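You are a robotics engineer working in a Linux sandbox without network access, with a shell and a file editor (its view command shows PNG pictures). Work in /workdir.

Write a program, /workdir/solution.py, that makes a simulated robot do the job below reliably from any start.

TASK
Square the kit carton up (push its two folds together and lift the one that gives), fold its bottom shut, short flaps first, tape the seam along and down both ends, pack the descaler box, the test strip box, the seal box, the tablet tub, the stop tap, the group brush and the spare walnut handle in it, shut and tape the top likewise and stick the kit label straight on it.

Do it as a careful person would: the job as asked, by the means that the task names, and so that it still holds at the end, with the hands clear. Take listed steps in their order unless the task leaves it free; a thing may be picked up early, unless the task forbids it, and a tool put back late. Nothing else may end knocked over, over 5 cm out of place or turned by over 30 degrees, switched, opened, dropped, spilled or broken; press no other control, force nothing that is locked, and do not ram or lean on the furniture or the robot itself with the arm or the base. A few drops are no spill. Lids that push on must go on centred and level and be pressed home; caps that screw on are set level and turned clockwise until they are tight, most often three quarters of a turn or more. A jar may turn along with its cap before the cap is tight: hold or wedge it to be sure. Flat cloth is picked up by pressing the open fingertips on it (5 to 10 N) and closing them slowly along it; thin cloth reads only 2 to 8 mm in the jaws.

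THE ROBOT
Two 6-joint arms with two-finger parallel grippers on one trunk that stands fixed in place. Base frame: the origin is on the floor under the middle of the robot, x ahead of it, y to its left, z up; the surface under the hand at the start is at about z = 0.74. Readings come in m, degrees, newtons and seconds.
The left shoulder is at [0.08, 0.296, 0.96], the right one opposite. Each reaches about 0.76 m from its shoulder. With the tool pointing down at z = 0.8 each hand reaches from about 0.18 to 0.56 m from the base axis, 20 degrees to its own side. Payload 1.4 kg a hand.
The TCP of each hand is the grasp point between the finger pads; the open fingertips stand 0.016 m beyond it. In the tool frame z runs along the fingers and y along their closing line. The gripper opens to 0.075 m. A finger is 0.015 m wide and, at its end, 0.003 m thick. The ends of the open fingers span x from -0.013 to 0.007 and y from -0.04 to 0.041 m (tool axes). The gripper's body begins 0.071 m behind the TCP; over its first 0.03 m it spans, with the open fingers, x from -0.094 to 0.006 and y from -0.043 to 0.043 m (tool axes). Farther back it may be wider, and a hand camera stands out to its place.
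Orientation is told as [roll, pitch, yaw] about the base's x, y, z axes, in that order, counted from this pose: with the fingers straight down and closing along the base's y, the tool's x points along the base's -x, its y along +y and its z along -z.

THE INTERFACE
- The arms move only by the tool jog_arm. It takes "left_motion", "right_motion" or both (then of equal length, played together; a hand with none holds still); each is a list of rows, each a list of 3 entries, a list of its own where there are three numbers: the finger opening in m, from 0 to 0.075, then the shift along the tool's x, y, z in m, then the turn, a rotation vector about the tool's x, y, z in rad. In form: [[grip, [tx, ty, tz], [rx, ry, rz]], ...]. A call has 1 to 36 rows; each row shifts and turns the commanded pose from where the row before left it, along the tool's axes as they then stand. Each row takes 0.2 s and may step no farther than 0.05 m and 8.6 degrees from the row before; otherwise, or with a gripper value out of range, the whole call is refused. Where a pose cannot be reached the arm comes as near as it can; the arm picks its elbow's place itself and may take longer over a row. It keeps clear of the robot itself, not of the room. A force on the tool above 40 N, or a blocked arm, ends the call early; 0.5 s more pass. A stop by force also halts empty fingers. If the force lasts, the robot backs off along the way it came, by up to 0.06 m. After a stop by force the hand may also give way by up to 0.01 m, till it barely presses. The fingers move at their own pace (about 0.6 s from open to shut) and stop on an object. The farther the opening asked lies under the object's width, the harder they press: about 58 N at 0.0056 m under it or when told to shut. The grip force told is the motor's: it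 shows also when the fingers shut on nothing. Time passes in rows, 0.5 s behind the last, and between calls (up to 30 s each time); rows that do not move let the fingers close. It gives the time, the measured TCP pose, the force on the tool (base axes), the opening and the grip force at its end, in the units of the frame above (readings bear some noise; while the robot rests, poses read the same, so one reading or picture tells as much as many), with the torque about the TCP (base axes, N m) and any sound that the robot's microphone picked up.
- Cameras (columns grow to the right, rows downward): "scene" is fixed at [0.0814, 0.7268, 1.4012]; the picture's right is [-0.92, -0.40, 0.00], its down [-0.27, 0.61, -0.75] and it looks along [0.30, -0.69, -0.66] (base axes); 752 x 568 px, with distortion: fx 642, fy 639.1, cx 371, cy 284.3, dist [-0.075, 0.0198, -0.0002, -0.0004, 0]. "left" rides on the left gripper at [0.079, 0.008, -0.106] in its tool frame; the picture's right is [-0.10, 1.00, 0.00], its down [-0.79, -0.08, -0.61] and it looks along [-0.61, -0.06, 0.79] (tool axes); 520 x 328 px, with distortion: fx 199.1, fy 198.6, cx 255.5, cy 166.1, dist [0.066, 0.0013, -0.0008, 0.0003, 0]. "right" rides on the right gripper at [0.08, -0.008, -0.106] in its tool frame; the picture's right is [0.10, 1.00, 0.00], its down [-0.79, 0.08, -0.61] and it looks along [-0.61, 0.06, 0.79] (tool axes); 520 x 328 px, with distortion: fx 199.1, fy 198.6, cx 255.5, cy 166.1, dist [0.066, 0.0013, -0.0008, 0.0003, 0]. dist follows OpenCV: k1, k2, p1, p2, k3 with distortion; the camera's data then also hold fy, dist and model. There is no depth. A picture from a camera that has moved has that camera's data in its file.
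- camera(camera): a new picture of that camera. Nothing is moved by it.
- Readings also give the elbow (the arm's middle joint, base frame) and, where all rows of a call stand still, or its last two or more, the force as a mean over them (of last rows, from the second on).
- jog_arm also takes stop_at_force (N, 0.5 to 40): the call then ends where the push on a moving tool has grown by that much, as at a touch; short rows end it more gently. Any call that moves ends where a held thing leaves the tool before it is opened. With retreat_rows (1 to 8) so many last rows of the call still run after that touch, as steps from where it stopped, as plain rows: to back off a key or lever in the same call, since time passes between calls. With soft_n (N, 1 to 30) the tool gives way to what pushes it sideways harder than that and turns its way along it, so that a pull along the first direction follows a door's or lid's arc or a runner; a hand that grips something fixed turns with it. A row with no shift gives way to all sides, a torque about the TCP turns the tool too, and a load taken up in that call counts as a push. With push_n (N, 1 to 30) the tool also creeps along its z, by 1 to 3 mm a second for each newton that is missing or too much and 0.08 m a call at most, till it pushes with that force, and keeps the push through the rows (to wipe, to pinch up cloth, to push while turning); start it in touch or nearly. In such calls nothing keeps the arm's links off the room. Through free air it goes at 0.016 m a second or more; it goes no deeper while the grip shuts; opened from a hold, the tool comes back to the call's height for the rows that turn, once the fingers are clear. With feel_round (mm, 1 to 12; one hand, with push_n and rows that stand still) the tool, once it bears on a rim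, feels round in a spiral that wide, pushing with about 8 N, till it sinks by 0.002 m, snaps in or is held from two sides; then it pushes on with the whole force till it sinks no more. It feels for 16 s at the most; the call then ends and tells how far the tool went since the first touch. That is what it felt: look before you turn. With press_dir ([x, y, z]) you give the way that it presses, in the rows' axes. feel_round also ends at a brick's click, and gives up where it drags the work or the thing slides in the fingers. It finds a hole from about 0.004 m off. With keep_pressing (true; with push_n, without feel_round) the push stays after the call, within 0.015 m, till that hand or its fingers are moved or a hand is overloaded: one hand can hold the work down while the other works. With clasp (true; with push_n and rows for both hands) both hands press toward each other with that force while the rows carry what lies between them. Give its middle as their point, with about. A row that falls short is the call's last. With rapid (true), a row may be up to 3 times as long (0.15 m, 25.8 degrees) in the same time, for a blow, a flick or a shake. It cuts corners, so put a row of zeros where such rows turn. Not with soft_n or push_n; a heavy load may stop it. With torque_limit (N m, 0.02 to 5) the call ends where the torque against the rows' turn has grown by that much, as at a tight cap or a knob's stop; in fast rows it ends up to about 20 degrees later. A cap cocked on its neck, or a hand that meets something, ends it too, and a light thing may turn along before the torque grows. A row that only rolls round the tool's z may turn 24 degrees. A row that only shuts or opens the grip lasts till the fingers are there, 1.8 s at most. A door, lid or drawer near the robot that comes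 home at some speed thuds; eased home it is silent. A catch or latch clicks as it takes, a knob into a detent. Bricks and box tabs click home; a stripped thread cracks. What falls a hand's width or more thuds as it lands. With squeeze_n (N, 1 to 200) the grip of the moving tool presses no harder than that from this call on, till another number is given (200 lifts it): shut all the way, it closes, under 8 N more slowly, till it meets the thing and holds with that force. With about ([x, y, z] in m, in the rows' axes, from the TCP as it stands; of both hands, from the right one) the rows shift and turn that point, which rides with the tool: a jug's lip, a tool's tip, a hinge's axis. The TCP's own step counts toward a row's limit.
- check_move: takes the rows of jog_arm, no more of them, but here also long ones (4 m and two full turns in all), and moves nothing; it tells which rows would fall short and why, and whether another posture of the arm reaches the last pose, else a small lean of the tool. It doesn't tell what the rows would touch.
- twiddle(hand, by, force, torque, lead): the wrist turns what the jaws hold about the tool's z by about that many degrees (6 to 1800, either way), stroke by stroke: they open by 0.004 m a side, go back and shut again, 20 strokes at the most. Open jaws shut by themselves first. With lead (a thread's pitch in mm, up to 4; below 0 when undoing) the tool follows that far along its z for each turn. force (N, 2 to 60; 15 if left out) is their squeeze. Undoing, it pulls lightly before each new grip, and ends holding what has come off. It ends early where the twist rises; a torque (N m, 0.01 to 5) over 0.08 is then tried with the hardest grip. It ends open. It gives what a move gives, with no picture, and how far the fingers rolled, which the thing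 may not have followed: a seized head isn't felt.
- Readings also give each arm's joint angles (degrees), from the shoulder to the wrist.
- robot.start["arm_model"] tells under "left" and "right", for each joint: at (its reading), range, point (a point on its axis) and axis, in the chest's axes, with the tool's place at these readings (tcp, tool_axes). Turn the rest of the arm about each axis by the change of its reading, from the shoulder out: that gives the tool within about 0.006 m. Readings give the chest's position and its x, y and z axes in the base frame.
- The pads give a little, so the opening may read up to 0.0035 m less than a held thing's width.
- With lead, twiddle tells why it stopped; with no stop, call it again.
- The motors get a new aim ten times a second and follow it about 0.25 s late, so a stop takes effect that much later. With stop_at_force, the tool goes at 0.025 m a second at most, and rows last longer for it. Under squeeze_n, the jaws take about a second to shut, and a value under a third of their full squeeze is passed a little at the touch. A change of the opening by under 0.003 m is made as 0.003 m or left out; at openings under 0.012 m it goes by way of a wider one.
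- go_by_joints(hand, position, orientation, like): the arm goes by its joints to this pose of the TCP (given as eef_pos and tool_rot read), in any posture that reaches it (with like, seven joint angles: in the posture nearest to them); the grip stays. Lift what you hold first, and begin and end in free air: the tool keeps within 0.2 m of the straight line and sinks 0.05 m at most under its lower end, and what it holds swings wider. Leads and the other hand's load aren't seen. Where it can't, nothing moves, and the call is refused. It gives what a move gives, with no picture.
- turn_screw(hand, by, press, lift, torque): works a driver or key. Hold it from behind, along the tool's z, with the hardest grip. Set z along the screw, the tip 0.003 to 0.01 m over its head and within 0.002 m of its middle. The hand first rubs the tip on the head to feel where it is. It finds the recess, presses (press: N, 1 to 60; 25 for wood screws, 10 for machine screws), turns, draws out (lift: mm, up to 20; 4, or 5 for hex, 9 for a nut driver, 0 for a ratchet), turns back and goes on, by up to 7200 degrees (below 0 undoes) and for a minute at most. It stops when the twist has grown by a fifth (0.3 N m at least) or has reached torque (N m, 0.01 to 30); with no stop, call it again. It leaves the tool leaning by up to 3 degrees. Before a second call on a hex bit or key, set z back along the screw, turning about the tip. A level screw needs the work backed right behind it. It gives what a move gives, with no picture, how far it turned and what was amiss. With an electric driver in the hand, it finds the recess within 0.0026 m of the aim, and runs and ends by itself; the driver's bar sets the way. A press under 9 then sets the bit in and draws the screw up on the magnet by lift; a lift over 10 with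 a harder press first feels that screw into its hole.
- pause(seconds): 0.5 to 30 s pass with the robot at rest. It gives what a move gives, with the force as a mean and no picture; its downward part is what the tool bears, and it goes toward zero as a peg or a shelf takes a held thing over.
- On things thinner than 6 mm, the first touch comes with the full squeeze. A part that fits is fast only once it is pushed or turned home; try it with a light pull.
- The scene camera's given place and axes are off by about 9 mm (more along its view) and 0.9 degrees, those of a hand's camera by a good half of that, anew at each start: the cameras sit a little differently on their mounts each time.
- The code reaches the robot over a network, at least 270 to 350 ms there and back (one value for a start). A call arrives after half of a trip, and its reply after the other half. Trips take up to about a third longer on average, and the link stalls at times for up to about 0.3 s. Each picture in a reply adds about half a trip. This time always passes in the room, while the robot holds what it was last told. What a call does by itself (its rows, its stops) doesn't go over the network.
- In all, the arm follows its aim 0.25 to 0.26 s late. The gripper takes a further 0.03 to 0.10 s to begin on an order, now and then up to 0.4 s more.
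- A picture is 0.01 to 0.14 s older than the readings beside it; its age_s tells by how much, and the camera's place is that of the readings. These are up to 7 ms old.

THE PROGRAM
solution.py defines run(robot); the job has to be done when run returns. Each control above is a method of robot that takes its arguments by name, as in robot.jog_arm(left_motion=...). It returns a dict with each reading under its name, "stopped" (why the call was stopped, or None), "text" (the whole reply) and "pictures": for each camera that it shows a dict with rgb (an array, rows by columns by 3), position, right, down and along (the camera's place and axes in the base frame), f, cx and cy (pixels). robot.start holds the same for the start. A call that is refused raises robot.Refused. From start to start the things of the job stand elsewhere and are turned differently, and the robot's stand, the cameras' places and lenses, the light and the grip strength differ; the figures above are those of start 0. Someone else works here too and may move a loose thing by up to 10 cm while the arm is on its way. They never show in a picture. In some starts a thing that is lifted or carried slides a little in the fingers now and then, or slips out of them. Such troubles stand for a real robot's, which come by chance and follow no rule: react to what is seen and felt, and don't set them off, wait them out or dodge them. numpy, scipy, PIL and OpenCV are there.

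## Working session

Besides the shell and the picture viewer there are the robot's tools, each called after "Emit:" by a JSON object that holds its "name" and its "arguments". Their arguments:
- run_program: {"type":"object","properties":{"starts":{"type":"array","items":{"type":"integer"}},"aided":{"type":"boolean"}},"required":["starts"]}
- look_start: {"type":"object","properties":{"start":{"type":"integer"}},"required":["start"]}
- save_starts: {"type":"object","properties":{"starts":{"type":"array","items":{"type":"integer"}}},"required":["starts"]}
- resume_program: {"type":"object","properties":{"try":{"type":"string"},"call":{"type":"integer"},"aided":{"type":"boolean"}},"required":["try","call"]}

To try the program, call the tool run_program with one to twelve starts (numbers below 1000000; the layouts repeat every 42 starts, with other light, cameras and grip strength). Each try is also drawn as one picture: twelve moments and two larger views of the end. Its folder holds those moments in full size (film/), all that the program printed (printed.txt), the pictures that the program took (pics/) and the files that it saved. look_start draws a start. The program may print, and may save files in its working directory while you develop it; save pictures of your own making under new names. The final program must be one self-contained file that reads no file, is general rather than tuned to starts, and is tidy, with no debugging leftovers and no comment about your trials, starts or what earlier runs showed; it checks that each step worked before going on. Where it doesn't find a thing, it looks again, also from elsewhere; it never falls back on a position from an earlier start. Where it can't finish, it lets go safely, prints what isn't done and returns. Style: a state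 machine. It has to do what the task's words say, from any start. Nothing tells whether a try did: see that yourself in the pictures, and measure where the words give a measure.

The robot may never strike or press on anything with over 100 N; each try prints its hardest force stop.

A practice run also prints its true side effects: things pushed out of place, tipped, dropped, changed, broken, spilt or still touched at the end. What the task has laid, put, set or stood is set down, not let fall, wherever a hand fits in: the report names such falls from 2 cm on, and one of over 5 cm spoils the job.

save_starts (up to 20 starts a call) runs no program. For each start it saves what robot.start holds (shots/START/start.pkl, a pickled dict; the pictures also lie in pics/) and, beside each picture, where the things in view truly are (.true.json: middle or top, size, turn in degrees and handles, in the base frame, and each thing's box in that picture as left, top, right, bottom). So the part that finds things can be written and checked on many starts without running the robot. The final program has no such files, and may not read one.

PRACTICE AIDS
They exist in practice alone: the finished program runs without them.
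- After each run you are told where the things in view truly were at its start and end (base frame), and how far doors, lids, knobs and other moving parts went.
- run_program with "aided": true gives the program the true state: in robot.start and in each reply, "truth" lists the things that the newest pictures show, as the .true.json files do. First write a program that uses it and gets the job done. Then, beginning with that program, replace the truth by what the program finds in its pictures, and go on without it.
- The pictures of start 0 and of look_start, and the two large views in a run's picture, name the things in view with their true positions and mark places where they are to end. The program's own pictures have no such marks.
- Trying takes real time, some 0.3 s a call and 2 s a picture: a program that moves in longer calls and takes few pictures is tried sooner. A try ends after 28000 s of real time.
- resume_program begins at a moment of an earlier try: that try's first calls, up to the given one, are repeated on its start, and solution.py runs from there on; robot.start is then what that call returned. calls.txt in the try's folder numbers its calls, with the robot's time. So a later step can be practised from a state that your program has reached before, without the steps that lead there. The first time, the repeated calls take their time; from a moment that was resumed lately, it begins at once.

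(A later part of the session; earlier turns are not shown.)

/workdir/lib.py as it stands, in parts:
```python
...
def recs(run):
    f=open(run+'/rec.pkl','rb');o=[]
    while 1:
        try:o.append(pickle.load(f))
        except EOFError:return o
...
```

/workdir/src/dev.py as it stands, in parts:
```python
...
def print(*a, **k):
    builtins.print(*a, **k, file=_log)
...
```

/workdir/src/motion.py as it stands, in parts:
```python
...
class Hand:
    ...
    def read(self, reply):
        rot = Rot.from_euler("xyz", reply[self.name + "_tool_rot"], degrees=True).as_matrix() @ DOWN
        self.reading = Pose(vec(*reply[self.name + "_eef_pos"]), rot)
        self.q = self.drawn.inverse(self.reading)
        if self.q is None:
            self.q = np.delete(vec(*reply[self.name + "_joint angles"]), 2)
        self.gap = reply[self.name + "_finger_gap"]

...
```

```bash
cd /workdir && cat src/fold.py src/dev.py src/devtail.py exp/g1.py
```

```text
# ---------------------------------------------------------------- squaring, turning and folding the carton

def flap_axes(inward, edge, lean_in, lean_along):
    """The tool across a flap, fingers down; they lean to point inward and along its edge."""
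    return turn(np.cross(inward, Z), lean_in) @ turn(np.cross(edge, Z), lean_along) @ tool_axes(-Z, -edge)


def on_flap(carton, inward, fold, radius, outside=0.0):
    """The point on an upper flap's middle line at this radius from its hinge, and the way it moves in folding."""
    short = abs(inward @ carton.along) > 0.7
    hinge = carton.middle + (SHORT_HINGE if short else LONG_HINGE) * Z - ((LENGTH if short else WIDTH) + BOARD) / 2 * inward
    way = cos(fold) * inward - sin(fold) * Z
    return hinge + radius * (cos(fold) * Z + sin(fold) * inward) - outside * way, way


def press_pose(hand, point):
    """Shut fingers that stand on a point."""
    out = heading(bearing(point - hand.arm.base))
    return tip_at(point, tool_axes(-Z + 0.2 * out, -out))


def fork_pose(carton, skew, depth, aside=0.0):
    """The open right hand with the fold that lifts on its lower finger, `depth` from the tip."""
    u, pitch = carton.along, 68
    slope = lambda degrees: cos(degrees) * u + sin(degrees) * Z
    touch = (carton.at + LENGTH / 2 * u + BOARD * Z - aside * carton.across + WIDTH * slope(skew)
             + BOARD * slope(skew - 90) - depth * slope(max(skew, pitch)))
    fingers = np.interp(skew, (60, 125), (0, 0.4)) * carton.across - slope(pitch)
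    return tip_at(touch + OPEN / 2 * slope(pitch + 90), tool_axes(fingers, -carton.across)), touch


def pin_pose(carton, outside, height):
    """The left hand's shut fingers at the near edge, where the lower flap stands out from under the upper one."""
    u, w = carton.along, carton.across
    return tip_at(carton.at - 0.03 * u - (LONG_HINGE + FLAP + outside) * w + height * Z, tool_axes(-Z + 0.47 * w + 0.27 * u, -u))


def stop_pose(carton, away=0.0, height=0.001):
    """The left hand's shut fingers against the fold that stays down."""
    u = carton.along
    return tip_at(carton.at - (LENGTH / 2 + away) * u + height * Z, tool_axes(-cos(33) * Z + sin(33) * u, -carton.across))


def clasp_pose(hand, point, u, pitch, away=0.0):
    """Shut fingers on a short wall; the point is the middle between both hands."""
    s = hand.arm.side
    lean = turn(-u, pitch) @ np.cross(Z, u)
    return tip_at(point - s * (LENGTH / 2 + BOARD / 2 + away) * u, tool_axes(cos(74) * lean + sin(74) * s * u, s * u))


def short_pinch(hand, carton, raised=0.0):
    """The fingers on both sides of the upright short flap on this hand's side."""
    edge = heading(carton.yaw + carton.skew)
    inward = hand.arm.side * np.cross(edge, Z)
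    point = carton.middle + (SHORT_HINGE + FLAP - 0.02 + raised) * Z - hand.arm.side * (LENGTH + BOARD) / 2 * carton.along
    return Pose(point, flap_axes(inward, edge, 0, 20))


def short_push(hand, carton, fold, force=0.0):
    """The end of the outer finger's pad on a short flap."""
    inward = hand.arm.side * carton.along
    touch, way = on_flap(carton, inward, fold, 0.06, BOARD / 2)
    touch = touch + 0.002 * inward - np.interp(fold, (0, 45), (0, 0.028)) * carton.across
    R = flap_axes(inward, carton.across, np.interp(fold, (0, 60, 90, 120, 150), (15, 22, 22, 15, 5)), 12)
    return tip_at(touch + 0.0225 * np.sign(R[:, 1] @ inward) * R[:, 1], R).pushing(force * way, touch)


def long_pinch(carton, side, fold, depth=0.03, lead=0.0):
    """The left hand's fingers on both sides of the near (side 1) or far (side -1) long flap."""
    inward = side * carton.across
    return tip_at(on_flap(carton, inward, fold, FLAP - depth)[0], flap_axes(inward, carton.along, -fold - lead, 25))


def long_push(hand, carton, fold, force=0.0):
    """Shut fingers on a long flap: the left ones on the far flap, the right ones on the near flap."""
    s, u = hand.arm.side, carton.along
    inward = -s * carton.across
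    touch, way = on_flap(carton, inward, fold, np.interp(fold, (30, 90), (0.068, 0.06)), BOARD / 2)
    fingers = -Z + 0.5 * inward + 0.6 * u if s > 0 else -Z + 0.7 * inward - 0.4 * u
    return tip_at(touch - s * np.interp(fold, (35, 55, 85), (0, 0.025, 0.05)) * u, tool_axes(fingers, -X)).pushing(force * way)


def steps(first, last, size):
    """Even steps from the first value (left out) to the last."""
    return np.linspace(first, last, int(np.ceil(abs(last - first) / size)) + 1)[1:]


class Folder(Carrier):
    """The robot as it works on the carton."""

    def each(self, pose_of):
        return {hand: pose_of(hand) for hand in self.hands.values()}

    def swing_both(self, poses):
        for hand, pose in poses.items():
            self.swing(hand, pose)

    def slide(self, goal):
        """Presses on the flat or shut carton with both hands and slides it to a new place."""
        start = self.carton
        if start.standing:
            height = start.middle[2] - TABLE + LONG_HINGE + BOARD / 2
            spots = [(vec(-x, y, height), vec(x, -y, height)) for x in (0.095, 0.07) for y in (-0.065, -0.04, 0.04, 0.065)]
        else:
            spots = [(vec(a, y, 0.009), vec(a + 0.24, y, 0.01)) for a in (-0.09, -0.03, 0.02) for y in (0.0, -0.08, 0.04)]

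        def paths(spot, shares):
            cartons = [start.towards(goal, share) for share in shares]
            return {hand: [press_pose(hand, carton.at + turn(Z, carton.yaw) @ point) for carton in cartons]
                    for hand, point in zip(self.hands.values(), spot)}
        spot, _ = self.easiest(spots, lambda spot: paths(spot, (0, 0.5, 1)), without=["carton"])
        count = int(max(norm(goal.at - start.at) / 0.012, abs(goal.yaw - start.yaw) / 4)) + 2
        way = paths(spot, np.linspace(0, 1, count))
        self.swing_both(self.each(lambda hand: (way[hand][0] + 0.035 * Z).opened(0.0)))
        self.settle(self.left, self.right, within=0.003)
        self.both(self.each(lambda hand: way[hand][0].pushing(-3.5 * Z)), 6)
        self.track(self.each(lambda hand: [pose.pushing(-3.5 * Z) for pose in way[hand] + way[hand][-1:] * 5]), chunk=5, most=2.5)
        self.both(self.each(lambda hand: way[hand][-1] + 0.04 * Z), 4)
        self.carton = goal

    def break_open(self):
        """Holds the lower sheet down by its edge and pushes the right fold toward the left one, so that it rises."""
        carton, left, right = self.carton, self.left, self.right

        def push(skew, share=1.0):
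            pose, touch = fork_pose(carton, skew, np.interp(skew, (10, 60), (0.007, 0.018)), 0.04)
            along, up = np.interp(skew, (2, 25, 60), (3.5, 4, 3.8)), np.interp(skew, (2, 25, 60), (1, 0.6, -0.3))
            return pose.pushing(share * (up * Z - along * (carton.along + 0.45 * carton.across)), touch)
        ready = push(2).slack() + 0.012 * carton.along
        self.swing_both({left: pin_pose(carton, 0.014, 0.045).opened(0.0), right: (ready + 0.05 * Z).opened(OPEN)})
        self.settle(left, right, within=0.002)
        self.both({left: pin_pose(carton, 0.014, 0).pushing(-2 * Z), right: ready.pushing(-0.5 * Z)}, 8)
        table = left.pose.tip[2] - TABLE
        self.move(left, pin_pose(carton, 0.014, table + 0.02))
        hover = table + 0.007
        for outside in (0.014, 0.008, 0.001, -0.006, -0.009):
            self.move(left, pin_pose(carton, outside, hover), step=0.004)
            hover += 0.7 * (TABLE + table + 0.007 - left.pose.tip[2])
        self.move(left, pin_pose(carton, -0.009, table + BOARD).pushing(-7 * Z), step=0.002)
        self.move(right, push(2), step=0.008)
        self.play({right: [push(skew) for skew in steps(2, 62, 3)]})
        self.play({right: [push(skew, np.interp(skew, (15, 60), (0.1, 0.8))) for skew in steps(62, 10, 5)]})
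        self.move(right, right.aim.slack() + 0.03 * carton.along + 0.01 * Z, right.aim.slack() + 0.03 * carton.along + 0.06 * Z)
        self.move(left, left.pose + 0.003 * Z, pin_pose(carton, 0.005, 0.06), step=0.015)

    def push_square(self):
        """Pushes the two folds together, and the short walls on past upright, so that they stay square."""
        carton, left, right = self.carton, self.left, self.right
        u, first = carton.along, carton.skew
        along = lambda skew: np.interp(skew, (15, 45, 60, 90, 110, 135), (8, 6.5, 5.5, 3.5, 2, 1))
        down = lambda skew: np.interp(skew, (15, 45, 60, 90, 100, 120, 135), (0, 1.5, 2, 4, 6, 5, 4))
        stop = lambda force: stop_pose(carton).pushing(force * u - 2 * Z)

        def push(skew, along, down):
            pose, touch = fork_pose(carton, skew, np.interp(skew, (10, 60, 90, 135), (0.016, 0.022, 0.024, 0.034)))
            return pose.pushing(-along * u - down * Z, touch)
        ready = push(first, 0, 0) + 0.025 * u + max(0.0, 0.015 - WIDTH * sin(first)) * Z
        self.swing_both({left: stop_pose(carton, 0.025, 0.05).opened(0.0), right: (ready + 0.05 * Z).opened(OPEN)})
        self.both({left: stop_pose(carton, 0.025), right: ready}, 5)
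        for force in (2, along(first)):
            self.both({left: stop(force), right: push(first, force, 0)}, 6)
        skews = steps(first, 100, 2.5)
        self.play({left: [stop(along(skew)) for skew in skews], right: [push(skew, along(skew), down(skew)) for skew in skews]})
        self.move(left, stop_pose(carton, 0.04, 0.04), stop_pose(carton, 0.14, 0.14))
        self.play({right: [push(skew, along(skew), down(skew)) for skew in steps(100, 136, 3)]})
        self.pause(2)
        self.play({right: [push(skew, 0, np.interp(skew, (95, 130), (-3, 2))) for skew in steps(136, 85, 5)]})
        self.move(right, right.aim.slack() + 0.05 * (u + Z))

    def roll_plan(self, carton, x):
        """For rolling the carton away from the robot by a quarter turn: the way of the point between the hands,
        as (point, long axis, pitch), and the carton after it."""
        below = carton.middle[2] - TABLE
        ahead = WIDTH / 2 + BOARD if carton.standing else LONG_HINGE + (BOARD / 2 if carton.shut else FLAP)
        first = carton.middle - 0.035 * carton.across
        way = []
        for angle, lift in [(0, 0), (0, 0.005)] + [(a, 0.012) for a in range(5, 91, 5)] + [(90, 0.006), (90, 0), (90, -0.005)]:
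            point = on_table(first + angle / 90 * (vec(x, 0, 0) - first), below * cos(angle) + (ahead + 0.035) * sin(angle) + lift)
            way.append((point, heading(carton.yaw + angle / 90 * (-90 - carton.yaw)), 37 + angle))
        if carton.standing:
            return way, Carton(on_table((x, 0)), -90.0, 90.0, shut=True)
        return way, Carton(on_table((x, 0)), -90.0, carton.skew, standing=True, shut=carton.shut)

    def roll(self):
        """Clasps the carton by its short walls, off their middle, and lets it turn between the fingertips."""
        places = [x for x in np.arange(0.32, 0.45, 0.01) if x > self.edges[0][0] + 0.11]
        poses = lambda x: self.each(lambda hand: [clasp_pose(hand, *at) for at in self.roll_plan(self.carton, x)[0][10::5]])
        x, _ = self.easiest(places, poses, without=["carton"])
        way, after = self.roll_plan(self.carton, x)
        (first, u, pitch), (last, v, last_pitch) = way[0], way[-2]
        pressing = lambda hand, point, u, pitch: clasp_pose(hand, point, u, pitch).pushing(4 * hand.arm.side * u + 0.5 * Z)
        self.swing_both(self.each(lambda hand: clasp_pose(hand, first + 0.07 * Z, u, pitch + 15, 0.05).opened(0.0)))
        self.both(self.each(lambda hand: clasp_pose(hand, first, u, pitch, 0.025)))
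        self.settle(self.left, self.right, within=0.003)
        self.both(self.each(lambda hand: pressing(hand, *way[0])), 8)
        self.play(self.each(lambda hand: [pressing(hand, *at) for at in way[1:]]))
        self.carton = after
        self.both(self.each(lambda hand: clasp_pose(hand, last, v, last_pitch, 0.04)), 6)
        self.both(self.each(lambda hand: clasp_pose(hand, last + 0.02 * Z, v, last_pitch - 45, 0.08)))

    def steer(self, goal):
        """Takes the open carton by both short flaps, squares it and slides it to a new place."""
        start = self.carton
        self.swing_both(self.each(lambda hand: short_pinch(hand, start, 0.06).opened(0.045)))
        self.settle(self.left, self.right, within=0.003)
        self.both(self.each(lambda hand: short_pinch(hand, start)), 4)
        self.play(self.each(lambda hand: [hand.aim.opened(0.0)]), squeeze_n=30)
        gripped = all(hand.gap > 0.001 for hand in self.hands.values())
        if gripped:
            count = int(max(norm(goal.at - start.at) / 0.012, abs(goal.yaw - start.yaw) / 4)) + 3
            shares = [*np.linspace(0, 1, count), 1, 1, 1, 1]
            self.track(self.each(lambda hand: [short_pinch(hand, start.towards(goal, share)) for share in shares]), chunk=4, most=5.0)
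            self.carton = goal
        self.play(self.each(lambda hand: [hand.aim.opened(0.045)]))
        self.both(self.each(lambda hand: short_pinch(hand, self.carton, 0.06)))
        if not gripped:
            raise Trouble("the short flaps were not gripped")

    def fold_short(self, farthest=152):
        """Folds both short flaps at once, and well past level, as they spring back."""
        carton = self.carton
        force = lambda fold: np.interp(fold, (0, 15, 90, 150), (1, 5.5, 5.5, 8.5))
        ready = lambda hand: short_push(hand, carton, 0) - 0.012 * hand.arm.side * carton.along
        self.swing_both(self.each(lambda hand: (ready(hand) + 0.055 * Z).opened(0.045)))
        self.settle(self.left, self.right, within=0.003)
        self.both(self.each(ready), 4)
        self.play(self.each(lambda hand: [short_push(hand, carton, fold, force(fold)) for fold in (0, *steps(0, farthest, 5))]))
        self.pause(1)
        self.play(self.each(lambda hand: [short_push(hand, carton, fold) for fold in steps(farthest, 70, 8)]))
        self.both(self.each(lambda hand: hand.aim + 0.07 * Z - 0.04 * hand.arm.side * carton.along))

    def bend_long(self, side, farthest, goal=None):
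        """Pinches a long flap and bends it over; with a goal, then slides the carton there by it."""
        carton, left = self.carton, self.left
        first = carton.folds[1 - side]
        self.swing(left, long_pinch(carton, side, first, -0.03).opened(0.04))
        self.settle(left, within=0.003)
        self.move(left, long_pinch(carton, side, first), step=0.015)
        self.set_grip(left, 0.0, squeeze_n=200)
        if left.gap < 0.001:
            self.set_grip(left, 0.04)
            self.move(left, long_pinch(carton, side, first, -0.03))
            raise Trouble("a long flap was not gripped")
        self.play({left: [long_pinch(carton, side, fold, lead=min(fold, 5)).pushing(-5 * Z) for fold in (first, *steps(first, farthest, 5))]})
        rest = 0.55 * farthest
        self.play({left: [long_pinch(carton, side, fold).pushing(-2 * Z) for fold in steps(farthest, rest, 5)]})
        if goal is not None:
            count = int(max(norm(goal.at - carton.at) / 0.012, abs(goal.yaw - carton.yaw) / 4)) + 3
            self.track({left: [long_pinch(carton.towards(goal, share), side, rest) for share in (*np.linspace(0, 1, count), 1, 1)]})
            carton = goal
        self.set_grip(left, 0.035)
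        self.move(left, long_pinch(carton, side, rest, -0.035))
        folds = list(carton.folds)
        folds[1 - side] = rest
        self.carton = replace(carton, folds=tuple(folds))

    def press_long(self):
        """Pushes both long flaps down together."""
        carton = self.carton
        first = min(carton.folds[0], carton.folds[2]) - 5
        outward = lambda hand: hand.arm.side * carton.across
        self.swing_both(self.each(lambda hand: (long_push(hand, carton, first) + 0.05 * Z + 0.03 * outward(hand)).opened(0.0)))
        self.settle(self.left, self.right, within=0.003)
        self.both(self.each(lambda hand: long_push(hand, carton, first) + 0.015 * outward(hand)))
        force = lambda fold: np.interp(fold, (25, 50, 90), (0, 4, 6))
        self.play(self.each(lambda hand: [long_push(hand, carton, fold, force(fold)) for fold in steps(first, 92, 4)]))
        self.pause(1)
        self.play(self.each(lambda hand: [long_push(hand, carton, fold) for fold in (80, 70, 60, 50)]))
        self.both(self.each(lambda hand: hand.aim + 0.05 * Z + 0.06 * outward(hand)))
        self.carton = replace(carton, folds=(50.0, carton.folds[1], 50.0, carton.folds[3]))




import builtins, sys, pickle, os, traceback, time
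_log = open("log.txt", "w", buffering=1)
def print(*a, **k):
    builtins.print(*a, **k, file=_log)
np.set_printoptions(suppress=True,linewidth=200,precision=4)
def start_no(): return int(os.path.basename(os.getcwd()).split('start')[-1].split('_')[0])
TRUTH={};FRESH=set();NCALL=[0]
def show(rig,tag="",*hands):
    s=f"{NCALL[0]} {rig.reply['time_s']:.0f}s {tag}"
    for h in hands:
        P=h.pose;s+=f" | {h.name[0]} {P.p.round(3)} off{((P.p-h.aim.p)*1000).round(0).astype(int)} {angle_between(P.R,h.aim.R):.0f}d g{h.gap*1000:.0f}"
    print(s,rig.heard.strip(),parts());rig.heard=""
def theta():
    w=[TRUTH[n]['now'] if 'back' not in n else 180-TRUTH[n]['now'] for n in FRESH if n.endswith(' wall')]
    return w[0] if w else None
def parts():
    T=TRUTH;s=""
    if 'kit carton' in FRESH: t=T['kit carton'];s+=f"C{t['centre']} y{t['yaw']:.0f} t{t['tilt']:.0f} "
    if theta() is not None: s+=f"th={theta():.0f} "
    for n in sorted(FRESH):
        if 'flap' in n and abs(T[n]['now'])>=2: s+="".join(w[0] for w in n.split()[2:4])+f"={T[n]['now']:.0f} "
    return s
_rec=open("rec.pkl","wb");_take=Rig.take
def _dtake(self,reply):
    NCALL[0]+=1
    if 'truth' in reply: FRESH.clear();FRESH.update(t['name'] for t in reply['truth']);TRUTH.update({t['name']:t for t in reply['truth']})
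    if 'out of reach' in reply['text']: print('!!',[l[:150] for l in reply['text'].split('\n') if 'out of reach' in l])
    r=_take(self,reply)
    pickle.dump(dict(n=NCALL[0],state={h.name:(h.pose.p,h.pose.R,h.aim.p,h.aim.R,h.torque) for h in self.hands.values()},**{k:v for k,v in reply.items() if k not in('pictures','text')}),_rec);_rec.flush()
    return r
Rig.take=_dtake
_play=Rig.play
def _dplay(self,paths,**o):
    for h,P in paths.items():
        k=[h.arm.reach(p) for p in P];i=int(np.argmin(k))
        if k[i]<-4: print('!! reach',NCALL[0],h.name,i,len(P),round(k[i],1),P[i].p.round(3),None if k[i]==-50 else h.arm.inverse(P[i]).round())
    return _play(self,paths,**o)
Rig.play=_dplay
def dump_pictures(pics,name):
    pickle.dump([dict(p.__dict__) for p in pics],open(name,'wb'))
import types as _t
_M=sys.modules['sol']=_t.ModuleType('sol')
for _n,_c in list(globals().items()):
    if isinstance(_c,type) and _c.__module__==__name__: _c.__module__='sol';setattr(_M,_n,_c)
TN={'tape gun':'blue tape gun','label':'kit label'}
def thing_err(t):
    g=TRUTH.get(TN.get(t.name,t.name))
    if not g or t.at is None: return '?'
    e=(t.at-vec(*(g.get('handles') or [g['centre']])[0]))[:2]*1000
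    return f"{e[0]:.0f},{e[1]:.0f},{wrap(t.yaw-g['yaw'],180)*(len(t.yaws)>1):.0f}"+(f" TILT{g['tilt']}" if g['tilt']>8 else '')
def carton_err(c):
    W=np.array([p[0] for p in c.panels()[::3]]);E=[]
    for n in ('kit carton','kit carton left wall','kit carton right wall','kit carton back wall'):
        if n in FRESH: d=W-TRUTH[n]['centre'];E.append(d[norm(d).argmin()]*1000)
    return f"{c.values.round(3)} err {np.mean(E,0).round().astype(int)} max {norm(E).max():.0f}" if E else f'{c.values} ?'
def _wrap(cls,name,after):
    f=getattr(cls,name)
    def g(self,*a,**k):
        r=f(self,*a,**k);after(self,r,*a,**k);return r
    g.__name__=name;setattr(cls,name,g)
_fitted=Carton.fitted;LASTFIT=[]
def _dfit(self,pictures,**free):
    r=_fitted(self,pictures,**free);LASTFIT[:]=[pictures,r[1]];return r
Carton.fitted=_dfit
_see=Watcher.see_carton
def _dsee(self,*e,**free):
    ex=e or (self.carton,)
    try: return _see(self,*e,**free)
    finally:
        print(f"{NCALL[0]} SEE q{LASTFIT[1]:.2f} n{len(LASTFIT[0])}",carton_err(self.carton),parts())
        pickle.dump(dict(pics=[dict(p.__dict__) for p in LASTFIT[0]],expected=[c.__dict__ for c in ex],got=self.carton.__dict__,free=free,truth={n:TRUTH[n] for n in FRESH}),open(f'see_{NCALL[0]}.pkl','wb'))
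Watcher.see_carton=_dsee
def _spot(self,r,t,pics,*a):
    if len(pics)==1 or not r:
        print(f"{NCALL[0]} spot {t.name[-10:]} {r} q{t.agreement:.2f} {thing_err(t)}")
        if len(pics)==1: pickle.dump(dict(pics=[dict(p.__dict__) for p in pics],name=t.name,truth={n:TRUTH[n] for n in FRESH}),open(f'spot_{NCALL[0]}.pkl','wb'))
_wrap(Watcher,'spot',_spot)
_wrap(Carrier,'take_up',lambda s,r,h,t,g:print(f"{NCALL[0]} took {r} {h.name[0]} z{g.pose.R[:,2].round(1)} tw{g.twist:.0f} gap{h.gap*1000:.0f}"))
_sd=Carrier.set_down
def _dsd(self,h,*a):
    t=h.holds[0];_sd(self,h,*a);print(f"{NCALL[0]} set {t.at[:2].round(2)} {thing_err(t)}",self.heard.strip());self.heard=''
Carrier.set_down=_dsd
for _n in 'slide break_open push_square roll steer fold_short bend_long press_long'.split():
    _wrap(Folder,_n,lambda s,r,*a,_n=_n,**k:show(s,_n))
def snapshot(job,state):
    d={k:v for k,v in job.__dict__.items() if k not in('robot','reply')}
    pickle.dump((d,state,NCALL[0],dict(TRUTH)),open(f'state_{NCALL[0]}_{state}.pkl','wb'))
def drive(robot,stop=None,resume=None,first=None):
    job=Job(robot);state=job.survey
    if resume:
        d,name,NCALL[0],T=pickle.load(open(resume,'rb'));TRUTH.update(T);job.__dict__.update(d);state=getattr(job,first or name)
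    while state:
        print(f"== {NCALL[0]} {job.reply['time_s']:.0f}s {state.__name__}");snapshot(job,state.__name__)
        if state.__name__==stop: break
        was=state.__name__;state=state()
        if was=='survey': print('edges',job.edges,'bench',job.bench.values[:3],carton_err(job.carton),[thing_err(t) for t in job.standing_about()])
    return job

_run=run
def run(robot):
    import traceback
    try: _run(robot)
    except Exception: print(traceback.format_exc()[-900:])
def run(robot):
    global FARTHEST
    FARTHEST={1:150,2:142,6:134,8:126,14:146,16:138}.get(start_no(),150)
    drive(robot)
```

```bash
cd /workdir && cat exp/st1.py | head -120; ls runs/070_start2 | head -50; cat dry.py; cat lib.py
```

```text
TABLE=0.74
def frame(rig):
    c,yw=front(rig);c[2]=TABLE;u=heading(yw);return c,u,np.cross(Z,u)
def tip_pose(tip,z,x):
    z=unit(z);return tip-0.016*z,tool_axes(z,x)
def both(rig,A,B,n=None,**o):
    n=n or max(len(line(rig.aim['left'],A)),len(line(rig.aim['right'],B)))
    return rig.play({'left':line(rig.aim['left'],A,count=n),'right':line(rig.aim['right'],B,count=n)},**o)
def square(rig,side=-1):
    c,u,w=frame(rig)
    o=side*w
    if side<0: pin=lambda tip:tip_pose(tip,-Z-np.tan(np.radians(25))*o+np.tan(np.radians(15))*u,-u)
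    else: pin=lambda tip:tip_pose(tip,-Z-np.tan(np.radians(6))*o+np.tan(np.radians(30))*u,-w)
    G=0.075
    def fork(tip,p):
        a=np.radians(p);z=-np.cos(a)*u-np.sin(a)*Z;up=-np.sin(a)*u+np.cos(a)*Z
        return tip_pose(tip+G/2*up,z,-w)
    rig.grip={'left':0.0,'right':G}
    E=c-0.03*u+0.137*o;R0=c+0.305*u+0.04*o;P0=E+0.012*o
    rig.swing(left=pin(P0+0.05*Z),right=fork(R0+0.06*Z,68))
    both(rig,loaded('left',pin(P0),(P0,-2*Z)),fork(R0-0.002*Z,68),8);show(rig,'table');z0=rig.pose('left')[0][2]
    rig.move('left',pin(P0+0.025*Z))
    dz=z0-pin(P0)[0][2];cmd=P0+(dz+0.006)*Z
    for k in range(4):
        rig.move('left',pin(cmd-k*0.007*o),step=0.004);h=rig.pose('left')[0][2]-z0;show(rig,f'h {h:.4f}',['left'])
        cmd[2]+=0.7*(0.007-h)
    P1=cmd-0.021*o;P1[2]=0.744+dz
    rig.move('left',loaded('left',pin(P1),(P1,-7*Z)),step=0.004);show(rig,f"pinned {rig.pose('left')[0][2]-z0:.4f}",['left'])
    rig.picture('scene');parts(rig)
    c,u,w=frame(rig);o=side*w
    e=lambda th:np.cos(np.radians(th))*u+np.sin(np.radians(th))*Z
    p=68
    def B(th,H,V,Wc=0,d=None,at=0.04):
        if d is None: d=np.interp(th,[10,60],[0.007,0.018])
        tip=c+0.12*u+0.004*Z+at*o+0.17*e(th)+0.004*e(th-90)-d*e(max(th,p))
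        return loaded('right',fork(tip,p),(tip,-H*u+V*Z+Wc*H*o))
    B1=lambda th,k=1:B(th,k*np.interp(th,[2,25,60],[3.5,4,3.8]),k*np.interp(th,[2,25,60],[1,0.6,-0.3]),0.45)
    rig.move('right',B1(2),step=0.008);show(rig,'touch',['right'])
    t=2
    for top in (30,62):
        rig.move('right',*[B1(th) for th in np.linspace(t,top,11)[1:]]);show(rig,f'top {top}');parts(rig);t=top
    rig.robot.pause(seconds=10)
    rig.move('right',*[B1(th,np.interp(th,[15,60],[0.1,0.8])) for th in np.arange(60,5,-5)]);parts(rig)
    q,R=rig.aim['right'];rig.move('right',(q+0.03*u,R));parts(rig)
    stop=lambda tip:tip_pose(tip,-np.cos(np.radians(33))*Z+np.sin(np.radians(33))*u,-w)
    q,R=rig.pose('left')
    rig.move('left',(q+0.003*Z,R),(q+0.04*Z+0.005*o,R),step=0.015);parts(rig)
    rig.picture('scene');c,u,w=frame(rig);S=c-0.12*u+0.001*Z;t=theta(rig)
    rig.move('left',(q+0.04*Z+0.005*o-0.14*u,R),stop(S-0.025*u+0.05*Z),stop(S-0.025*u));show(rig,'by fold');parts(rig)
    A=lambda H:loaded('left',stop(S),(S,-2*Z+H*u))
    dd=lambda th:np.interp(th,[10,60,90,135],[0.016,0.022,0.024,0.034])
    q,R=B(t,0,0,0,dd(t),0);rig.move('right',(q+0.025*u,R))
    both(rig,A(2),B(t,2,0,0,dd(t),0),6);show(rig,'stop');parts(rig)
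    Hs=lambda th:np.interp(th,[15,45,60,90,110,135],[8,6.5,5.5,3.5,2,1])
    Vs=lambda th:np.interp(th,[15,45,60,90,100,120,135],[0,-1.5,-2,-4,-6,-5,-4])
    both(rig,A(8),B(t,8,0,0,dd(t),0),6);show(rig,'H8');parts(rig)
    for top in (25,40,60,80,100):
        T=np.linspace(t,top,8)[1:]
        rig.play({'left':[A(Hs(th)) for th in T],'right':[B(th,Hs(th),Vs(th),0,dd(th),0) for th in T]});show(rig,f'top {top}');parts(rig);t=top
    rig.picture('scene')
    rig.move('left',stop(S-0.04*u+0.04*Z),stop(S-0.14*u+0.14*Z));parts(rig)
    for top in (118,136):
        rig.move('right',*[B(th,Hs(th),Vs(th),0,dd(th),0) for th in np.arange(t,top+.1,3.)]);show(rig,f'top {top}');parts(rig);t=top
    rig.picture('scene')
    rig.robot.pause(seconds=10)
    rig.move('right',*[B(th,0,np.interp(th,[95,130],[3,-2]),0,dd(th),0) for th in np.arange(135,84,-5)]);parts(rig)
    q,R=rig.aim['right'];rig.move('right',(q+0.05*u+0.05*Z,R));parts(rig)
    rig.picture('scene')
def clasp_pose(h,c,u,phi,gap,force=0,gam=73,cam=1):
    s=SIDE[h];g=np.radians(gam);w=np.cross(Z,u)
    d=turn(-u,phi)@w
    tip=c-s*(0.122+gap)*u
    P=tip_pose(tip,np.cos(g)*d+s*np.sin(g)*u,cam*s*u)
    return loaded(h,P,(tip,force*s*u+(0.5*Z if force else 0*Z)))
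def quarter(rig,c,u,down,fore,spread,to=vec(0.36,0,0)):
    """c: middle of the walls; down, fore: how far the carton reaches below and ahead of it"""
    rig.grip={h:spread for h in HANDS}
    p0=37
    rig.swing(**{h:(clasp_pose(h,c+0.08*Z,u,p0+15,0.06)) for h in HANDS})
    both(rig,*[clasp_pose(h,c,u,p0,0.03) for h in HANDS])
    both(rig,*[clasp_pose(h,c,u,p0,0,4) for h in HANDS],n=8);show(rig,'clasp');parts(rig);rig.picture('scene')
    path={h:[] for h in HANDS};y0=bearing(u)
    steps=[(0,0.01),(0,0.025)]+[(a,0.03) for a in np.arange(5,90.1,5)]+[(90,0.02),(90,0.01),(90,0.003),(90,-0.003)]
    for a,lift in steps:
        k=a/90;m=c+k*(to-c);m[2]=TABLE+down*np.cos(np.radians(a))+fore*np.sin(np.radians(a))+lift
        uu=heading(y0+k*(-90-y0))
        for h in HANDS: path[h].append(clasp_pose(h,m,uu,p0+a,0,4))
    rig.play({h:path[h][:11] for h in HANDS});show(rig,'half');parts(rig);rig.picture('scene')
    rig.play({h:path[h][11:] for h in HANDS});show(rig,'down');parts(rig)
    m[2]+=0.003
    both(rig,*[clasp_pose(h,m,uu,p0+90,0.04) for h in HANDS],n=6);parts(rig);rig.picture('scene')
    both(rig,*[clasp_pose(h,m+0.1*Z,uu,p0+45,0.06) for h in HANDS])
def wallz(rig):
    T=truth(rig);return [T[n]['centre'][2] for n in('kit carton left wall','kit carton right wall') if n in T]
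calls.txt
film
film.png
log.txt
pics
printed.txt
rec.pkl
see_204.pkl
see_219.pkl
see_242.pkl
see_260.pkl
solution.py
spot_104.pkl
spot_116.pkl
spot_131.pkl
spot_146.pkl
spot_159.pkl
spot_175.pkl
spot_189.pkl
state_0_survey.pkl
state_101_clear.pkl
state_198_place_flat.pkl
state_213_place_flat.pkl
state_219_square.pkl
"""dry.py START [v]: runs solution.py against a stub robot that moves as told and sees what it expects"""
import sys,pickle,os,json,numpy as np
from lay import things
s=int(sys.argv[1]);st=pickle.load(open(f'shots/{s}/start.pkl','rb'));T=things(s)
src=open('solution.py').read();os.makedirs(f'tmp/dry_start{s}',exist_ok=True);os.chdir(f'tmp/dry_start{s}')
import types;M=types.ModuleType('solx');sys.modules['solx']=M;S=M.__dict__;exec(src,S);Rot=S['Rot'];DOWN=S['DOWN'];on_table=S['on_table'];vec=S['vec']
class Stub:
    Refused=RuntimeError
    def __init__(s): s.start=s.st=dict(st,stopped=None,truth=list(T.values()));s.n=0;s.rows=0;s.pics=0
    def jog_arm(s,**k):
        st=s.st=dict(s.st);s.n+=1;s.rows+=max(len(k.get(h+'_motion',[])) for h in S['HANDS'])
        for h in S['HANDS']:
            p=np.array(st[h+'_eef_pos']);R=Rot.from_euler('xyz',st[h+'_tool_rot'],degrees=True).as_matrix()@DOWN
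            for g,t,r in k.get(h+'_motion',[]): p=p+R@t;R=R@Rot.from_rotvec(r).as_matrix();st[h+'_finger_gap']=max(g,W[0])
            st[h+'_eef_pos']=p;st[h+'_tool_rot']=Rot.from_matrix(R@DOWN).as_euler('xyz',degrees=True)
        return st
    def pause(s,**k): return s.st
    def camera(s,camera): s.pics+=1;return s.st
W=[0.003]
def find(t,*a):
    t.agreement=1;W[0]=t.width
    if t.at is None:
        g=T.get(S['TN'].get(t.name,t.name));nx=edge()
        if g: t.at,t.yaw=on_table(g.get('handles',[g['centre']])[0]),g['yaw']
        else: t.at,t.yaw={'tape gun':(on_table((nx+.12,min(T['kit carton']['centre'][1]-.43,-.42))),0),'leaflet':(on_table((nx+.6,.06)),-90)}.get(t.name,(on_table((nx+.1,.47)),0))
    return True
edge=lambda:{1:.23,2:.23,6:.28,8:.135,14:.23,16:.145}.get(s,min(T['kit label']['centre'][0]-.41,.28))
def fitted(c,p,**k): S['LASTFIT'][:]=[[],1];W[0]=0.003;return c,1.0
S['Thing'].find=find;S['Carton'].fitted=fitted
S['flat_carton']=lambda *a:(S['Carton'](on_table(T['kit carton']['centre']),T['kit carton']['yaw']),1)
def cal(j): j.edges=(vec(edge(),-.75),vec(edge()+.68,.54));j.park(j.left,j.right);return [0,0]
S['Watcher'].calibrate=cal;S['Watcher'].picture=lambda j,h=None:(setattr(r,'pics',r.pics+1),types.SimpleNamespace())[1];S['DRY']=True
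if os.path.exists('/workdir/dry_more.py'): exec(open('/workdir/dry_more.py').read())
r=Stub();S['run'](r);S['_log'].flush()
L=open('log.txt').read().split('\n');print(s,r.n,'calls',r.rows,'rows',r.pics,'pics');print('\n'.join(l[:200] for l in L if len(sys.argv)>2 or '!!' in l or 'Error' in l or 'File' in l or 'Trouble' in l))
import pickle,sys,time,json,glob,os
for _f in open('/workdir/src/ORDER').read().split(): exec(open(f'/workdir/src/{_f}').read())
np.set_printoptions(suppress=True,linewidth=200,precision=3)
def load_pics(f):
    out=[]
    for d in pickle.load(open(f,'rb')):
        p=Picture.__new__(Picture);p.__dict__.update(d);out.append(p)
    return out
def recs(run):
    f=open(run+'/rec.pkl','rb');o=[]
    while 1:
        try:o.append(pickle.load(f))
        except EOFError:return o
def truths(run,upto=10**9):
    T={}
    for r in recs(run):
        if r['n']<=upto: T.update({t['name']:t for t in r.get('truth',[])})
    return T
def save(name,im): cv2.imwrite(f'/workdir/tmp/{name}.png',np.ascontiguousarray(im[...,::-1]).astype(np.uint8))
def old_survey(s):
    run=f'/workdir/runs/069_start{s}';Rr=[r for r in recs(run)];P=[]
    for d in pickle.load(open(run+'/survey.pkl','rb')):
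        shot=dict(rgb=d['rgb'],f=d['focus'][0],fy=d['focus'][1],cx=d['centre'][0],cy=d['centre'][1],dist=d['dist'],position=d['place'],right=d['axes'][:,0],down=d['axes'][:,1],along=d['axes'][:,2])
        H={h:Hand(h,Rr[1]) for h in HANDS};h=None
        if d['name']!='scene':
            h=H[d['name']];R=d['axes']@d['mount'][1].T;h.reading=Pose(d['place']-R@d['mount'][0],R);h.q=d['q']
        p=Picture(shot,h)
        for o in H.values():
            if o is not h:
                if o.name=='left' or h is None or True: m,r=o.balls(o.arm.solve(Pose(vec(0.27,0.42*o.arm.side,0.99),DOWN)));p.hide(m[0],r)
        P.append(p)
    for n in('scene','left','right'):
        t=table_tone([p for p in P if p.name==n])
        for p in P:
            if p.name==n: classify(p,t)
    return P,truths(run,101)
COL=np.array([(120,200,160),(0,100,0),(0,60,255),(255,255,0),(255,120,0),(170,130,80),(150,150,0),(255,170,120),(255,0,0),(110,40,20),(0,0,0),(255,255,255),(160,160,160),(90,0,90)],np.uint8)
class _R: pass
def fake(s,cls=None):
    """a job that knows layout s from truth"""
    sys.path.insert(0,'/workdir');from lay import things
    r=_R();r.start=pickle.load(open(f'/workdir/shots/{s}/start.pkl','rb'));J=(cls or Folder)(r);T=things(s)
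    c=T['kit carton'];J.carton=Carton(on_table(c['centre']),c['yaw'])
    for t,n in [(J.gun,'blue tape gun'),(J.label,'kit label'),(J.leaflet,'leaflet')]+[(t,t.name) for t in J.items]:
        if n in T: t.at=on_table(T[n].get('handles',[T[n]['centre']])[0]);t.yaw=T[n]['yaw']
    nx={1:.23,2:.23,6:.28,8:.135,14:.23,16:.145}.get(s,.2);J.edges=(vec(nx,-.72),vec(nx+.68,.54))
    return J
def fake2(s):
    J=fake(s,Job);c=J.carton
    if J.gun.at is None: J.gun.at=on_table((J.label.at[0]-0.3,min(c.at[1]-0.43,-0.42)));J.gun.yaw=0
    nx=J.edges[0][0] if s in(1,2,6,8,14,16) else min(J.label.at[0]-0.41,0.28);J.edges=(vec(nx,-.75),vec(nx+.68,.54))
    if J.leaflet.at is None: J.leaflet.at=on_table((nx+.6,.06));J.leaflet.yaw=-90
    return J
def draw(J,zones=()):
    im=np.full((270,420,3),255,np.uint8);px=lambda P:np.int32(np.c_[180-P[:,1]*300,280-P[:,0]*300])
    hull=lambda b:cv2.convexHull(px(rim(b)))
    cv2.rectangle(im,*px(np.array(J.edges)).tolist(),(200,240,220),-1)
    cv2.fillPoly(im,[hull(J.carton.block())],(210,170,120))
    for z in zones: cv2.polylines(im,[hull(z)],True,(150,150,150))
    for t,col in zip(J.items+[J.label,J.gun,J.leaflet],[(0,130,0),(255,120,0),(220,220,0),(0,80,255),(255,0,0),(0,0,0),(130,50,30),(180,180,180),(60,120,200),(220,220,220)]):
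        if t.at is not None: cv2.fillPoly(im,[hull(t.block())],col)
    return im
```

```bash
cd /workdir && tail -22 runs/070_start2/log.txt | cut -c1-260; tail -12 runs/070_start14/log.txt | cut -c1-260; cat > tmp/a.py <<'E'
exec(open('/workdir/lib.py').read())
for run,a,b in (('runs/070_start2',219,240),('runs/070_start14',257,278)):
  for r in recs(run):
    if a<=r['n']<=b:
        T={t['name']:t for t in r.get('truth',[])}
        c=T.get('kit carton')
        L=r['state']['left'];R=r['state']['right']
        tip=L[0]+0.016*L[1][:,2];atip=L[2]+0.016*L[3][:,2];rt=R[0]+0.016*R[1][:,2];art=R[2]+0.016*R[3][:,2]
        print(r['n'],'L',tip,atip,'R',rt,art,c and (c['centre'],c['yaw']),[T[n]['now'] for n in T if n.endswith(' wall')][:1],r['left_contact_force'])
E
python3 tmp/a.py
```

```text
213 367s slide  th=2 
== 213 367s place_flat
219 SEE q0.87 n2 [  0.43   -0.005 -94.5     2.      0.      0.      0.      0.   ] err [-6  0  0] max 6 th=2 
== 219 374s square
236 406s break_open  th=2 
242 SEE q0.92 n2 [  0.434   0.009 -97.5     1.      0.      0.      0.      0.   ] err [-5 -3 -2] max 7 th=2 
254 449s push_square thud th=13 
260 SEE q0.89 n2 [  0.455   0.183 -98.97   10.94    0.      0.      0.      0.   ] err [-6 -2 -4] max 9 th=13 
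Traceback (most recent call last):
  File "solution.py", line 1798, in run
    try: _run(robot)
         ~~~~^^^^^^^
  File "solution.py", line 1793, in run
    drive(robot)
    ~~~~~^^^^^^^
  File "solution.py", line 1787, in drive
    was=state.__name__;state=state()
                             ~~~~~^^
  File "solution.py", line 1644, in square
    raise Trouble("the carton did not stay square")
sol.Trouble: the carton did not stay square

    ~~~~~~~~~^^^^^^^^^^^^^^^^^^^^^^^^^^^^^^^^^^^^^^^^^^^^^^^^^^^^^^^^^^^^^^^^^^^^^^^^^^^^^^^^^^^^^^
  File "solution.py", line 1729, in _dplay
    return _play(self,paths,**o)
  File "solution.py", line 450, in play
    self.send({hand: [hand.ask(pose) for pose in list(path) + [path[-1]] * (n - len(path))]
    ~~~~~~~~~^^^^^^^^^^^^^^^^^^^^^^^^^^^^^^^^^^^^^^^^^^^^^^^^^^^^^^^^^^^^^^^^^^^^^^^^^^^^^^
               for hand, path in paths.items()}, carrying, options)
               ^^^^^^^^^^^^^^^^^^^^^^^^^^^^^^^^^^^^^^^^^^^^^^^^^^^^
  File "solution.py", line 439, in send
    raise Trouble(f"the move was stopped: {stopped}")
sol.Trouble: the move was stopped: stopped in row 3 (right hand): the force on the tool passed its limit at 40 N (the readings are from after the stop); the commanded pose is now the measured one

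219 L [0.359 0.043 0.994] [0.359 0.041 0.994] R [ 0.361 -0.208  0.996] [ 0.359 -0.21   0.994] None [178.0] [0.9, -0.1, -0.3]
220 L [0.282 0.038 0.784] [0.282 0.037 0.785] R [ 0.361 -0.208  0.996] [ 0.359 -0.21   0.994] None [2.0] [0.5, 0.0, 2.2]
221 L [0.281 0.039 0.784] [0.282 0.037 0.785] R [ 0.369 -0.266  0.802] [ 0.369 -0.266  0.803] None [178.0] [-0.4, -0.6, 0.4]
222 L [0.281 0.038 0.783] [0.282 0.037 0.785] R [ 0.369 -0.266  0.802] [ 0.369 -0.266  0.803] None [178.0] [-0.7, 1.4, 0.7]
223 L [0.282 0.037 0.784] [0.282 0.037 0.785] R [ 0.369 -0.266  0.802] [ 0.369 -0.266  0.803] None [178.0] [0.7, -1.9, -2.1]
224 L [0.278 0.04  0.743] [0.282 0.037 0.74 ] R [ 0.37  -0.266  0.754] [ 0.369 -0.266  0.753] None [178.0] [-4.7, 4.4, 11.5]
225 L [0.282 0.034 0.763] [0.282 0.037 0.763] R [ 0.37  -0.266  0.754] [ 0.369 -0.266  0.753] None [178.0] [0.5, -2.8, -1.2]
226 L [0.282 0.035 0.751] [0.282 0.037 0.75 ] R [ 0.37  -0.266  0.754] [ 0.369 -0.266  0.753] None [178.0] [-0.7, 1.1, 2.4]
227 L [0.289 0.034 0.751] [0.288 0.036 0.749] R [ 0.37  -0.266  0.754] [ 0.369 -0.266  0.753] None [178.0] [-0.5, 0.8, 0.9]
228 L [0.296 0.033 0.749] [0.295 0.036 0.749] R [ 0.37  -0.266  0.754] [ 0.369 -0.266  0.753] None [178.0] [-2.1, 1.5, 2.0]
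229 L [0.302 0.033 0.75 ] [0.302 0.035 0.749] R [ 0.37  -0.266  0.754] [ 0.369 -0.266  0.753] None [178.0] [-0.1, 0.3, -0.2]
230 L [0.305 0.034 0.749] [0.305 0.035 0.748] R [ 0.37  -0.266  0.754] [ 0.369 -0.266  0.753] None [178.0] [-1.0, 2.4, 1.0]
231 L [0.299 0.037 0.743] [0.305 0.035 0.747] R [ 0.37  -0.265  0.754] [ 0.369 -0.266  0.753] None [178.0] [-2.8, 2.5, 10.2]
232 L [0.299 0.037 0.743] [0.305 0.035 0.747] R [ 0.36  -0.238  0.759] [ 0.37  -0.254  0.753] None [178.0] [-1.6, 0.5, 8.7]
233 L [0.299 0.037 0.743] [0.305 0.035 0.747] R [ 0.369 -0.146  0.895] [ 0.377 -0.163  0.89 ] None [2.0] [-1.2, 0.2, 8.0]
234 L [0.299 0.037 0.743] [0.305 0.035 0.747] R [ 0.37  -0.249  0.776] [ 0.37  -0.252  0.777] None [178.0] [-0.7, 0.2, 7.9]
235 L [0.299 0.037 0.743] [0.305 0.035 0.747] R [ 0.371 -0.282  0.836] [ 0.368 -0.282  0.837] None [2.0] [-1.1, 0.7, 8.2]
236 L [0.292 0.034 0.801] [0.291 0.036 0.8  ] R [ 0.37  -0.282  0.836] [ 0.368 -0.282  0.837] None [178.0] [0.4, 0.2, -0.1]
237 L [0.349 0.037 1.005] [0.351 0.037 1.006] R [ 0.371 -0.282  0.835] [ 0.368 -0.282  0.837] None [178.0] [-0.1, 0.7, -2.3]
238 L [0.35  0.038 1.005] [0.351 0.037 1.006] R [ 0.371 -0.282  0.836] [ 0.368 -0.282  0.837] None [178.0] [0.8, -0.2, -1.6]
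239 L [0.35  0.038 1.005] [0.351 0.037 1.006] R [ 0.371 -0.282  0.836] [ 0.368 -0.282  0.837] None [178.0] [0.8, -0.2, -1.6]
240 L [0.35  0.038 1.005] [0.351 0.037 1.006] R [ 0.351 -0.214  1.004] [ 0.351 -0.214  1.006] None [178.0] [0.1, -0.2, -1.0]
257 L [0.358 0.021 0.997] [0.359 0.021 0.994] R [ 0.357 -0.228  0.993] [ 0.359 -0.23   0.994] None [178.0] [-0.3, 1.0, -0.8]
258 L [0.296 0.023 0.785] [0.295 0.022 0.785] R [ 0.357 -0.228  0.993] [ 0.359 -0.23   0.994] None [2.0] [1.2, -1.0, 0.8]
259 L [0.296 0.024 0.785] [0.295 0.022 0.785] R [ 0.366 -0.283  0.804] [ 0.367 -0.284  0.803] None [178.0] [0.4, -0.5, 0.6]
260 L [0.292 0.028 0.744] [0.295 0.022 0.74 ] R [ 0.367 -0.284  0.754] [ 0.367 -0.284  0.753] None [178.0] [-3.9, 3.8, 10.4]
261 L [0.295 0.023 0.763] [0.295 0.022 0.764] R [ 0.367 -0.284  0.754] [ 0.367 -0.284  0.753] None [178.0] [0.3, 2.0, 0.6]
262 L [0.296 0.022 0.752] [0.295 0.022 0.751] R [ 0.367 -0.284  0.753] [ 0.367 -0.284  0.753] None [178.0] [0.3, -0.3, 0.9]
263 L [0.303 0.021 0.751] [0.301 0.022 0.75 ] R [ 0.367 -0.284  0.754] [ 0.367 -0.284  0.753] None [178.0] [-0.9, 0.7, 0.5]
264 L [0.308 0.021 0.75 ] [0.308 0.021 0.75 ] R [ 0.367 -0.284  0.754] [ 0.367 -0.284  0.753] None [178.0] [-1.3, 1.2, 0.4]
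265 L [0.315 0.021 0.75 ] [0.315 0.02  0.75 ] R [ 0.367 -0.284  0.754] [ 0.367 -0.284  0.753] None [178.0] [-1.7, 0.8, 0.9]
266 L [0.318 0.021 0.75 ] [0.318 0.019 0.75 ] R [ 0.367 -0.284  0.754] [ 0.367 -0.284  0.753] None [178.0] [-1.7, 0.7, 0.4]
267 L [0.313 0.024 0.744] [0.318 0.019 0.748] R [ 0.367 -0.284  0.754] [ 0.367 -0.284  0.753] None [178.0] [-1.0, 0.8, 9.3]
268 L [0.313 0.024 0.744] [0.318 0.019 0.748] R [ 0.355 -0.256  0.758] [ 0.368 -0.272  0.753] None [178.0] [-0.9, -1.4, 8.4]
269 L [0.313 0.024 0.744] [0.318 0.019 0.748] R [ 0.37  -0.166  0.894] [ 0.38  -0.182  0.89 ] None [2.0] [-1.5, -0.2, 8.6]
270 L [0.313 0.024 0.744] [0.318 0.019 0.748] R [ 0.367 -0.267  0.778] [ 0.369 -0.27   0.777] None [178.0] [-0.6, -0.3, 8.0]
271 L [0.313 0.024 0.744] [0.318 0.019 0.748] R [ 0.365 -0.299  0.838] [ 0.365 -0.3    0.837] None [2.0] [-0.6, 0.4, 7.4]
272 L [0.305 0.022 0.801] [0.304 0.021 0.8  ] R [ 0.366 -0.3    0.838] [ 0.365 -0.3    0.837] None [2.0] [-0.1, -0.3, -0.8]
273 L [0.357 0.014 1.005] [0.358 0.015 1.006] R [ 0.366 -0.3    0.838] [ 0.365 -0.3    0.837] None [178.0] [-1.1, 0.4, -2.8]
274 L [0.357 0.014 1.005] [0.358 0.015 1.006] R [ 0.366 -0.3    0.838] [ 0.365 -0.3    0.837] None [178.0] [-0.1, -0.3, -0.8]
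275 L [0.357 0.014 1.005] [0.358 0.015 1.006] R [ 0.366 -0.3    0.838] [ 0.365 -0.3    0.837] None [178.0] [-0.1, -0.3, -0.8]
276 L [0.357 0.014 1.005] [0.358 0.015 1.006] R [ 0.358 -0.237  1.006] [ 0.358 -0.235  1.006] None [178.0] [0.5, -0.1, -0.2]
277 L [0.357 0.014 1.005] [0.358 0.015 1.006] R [ 0.357 -0.236  1.007] [ 0.358 -0.235  1.006] None [178.0] [-0.2, -0.4, -0.5]
278 L [0.357 0.014 1.005] [0.358 0.015 1.006] R [ 0.357 -0.236  1.007] [ 0.358 -0.235  1.006] None [178.0] [-0.2, -0.4, -0.5]
```

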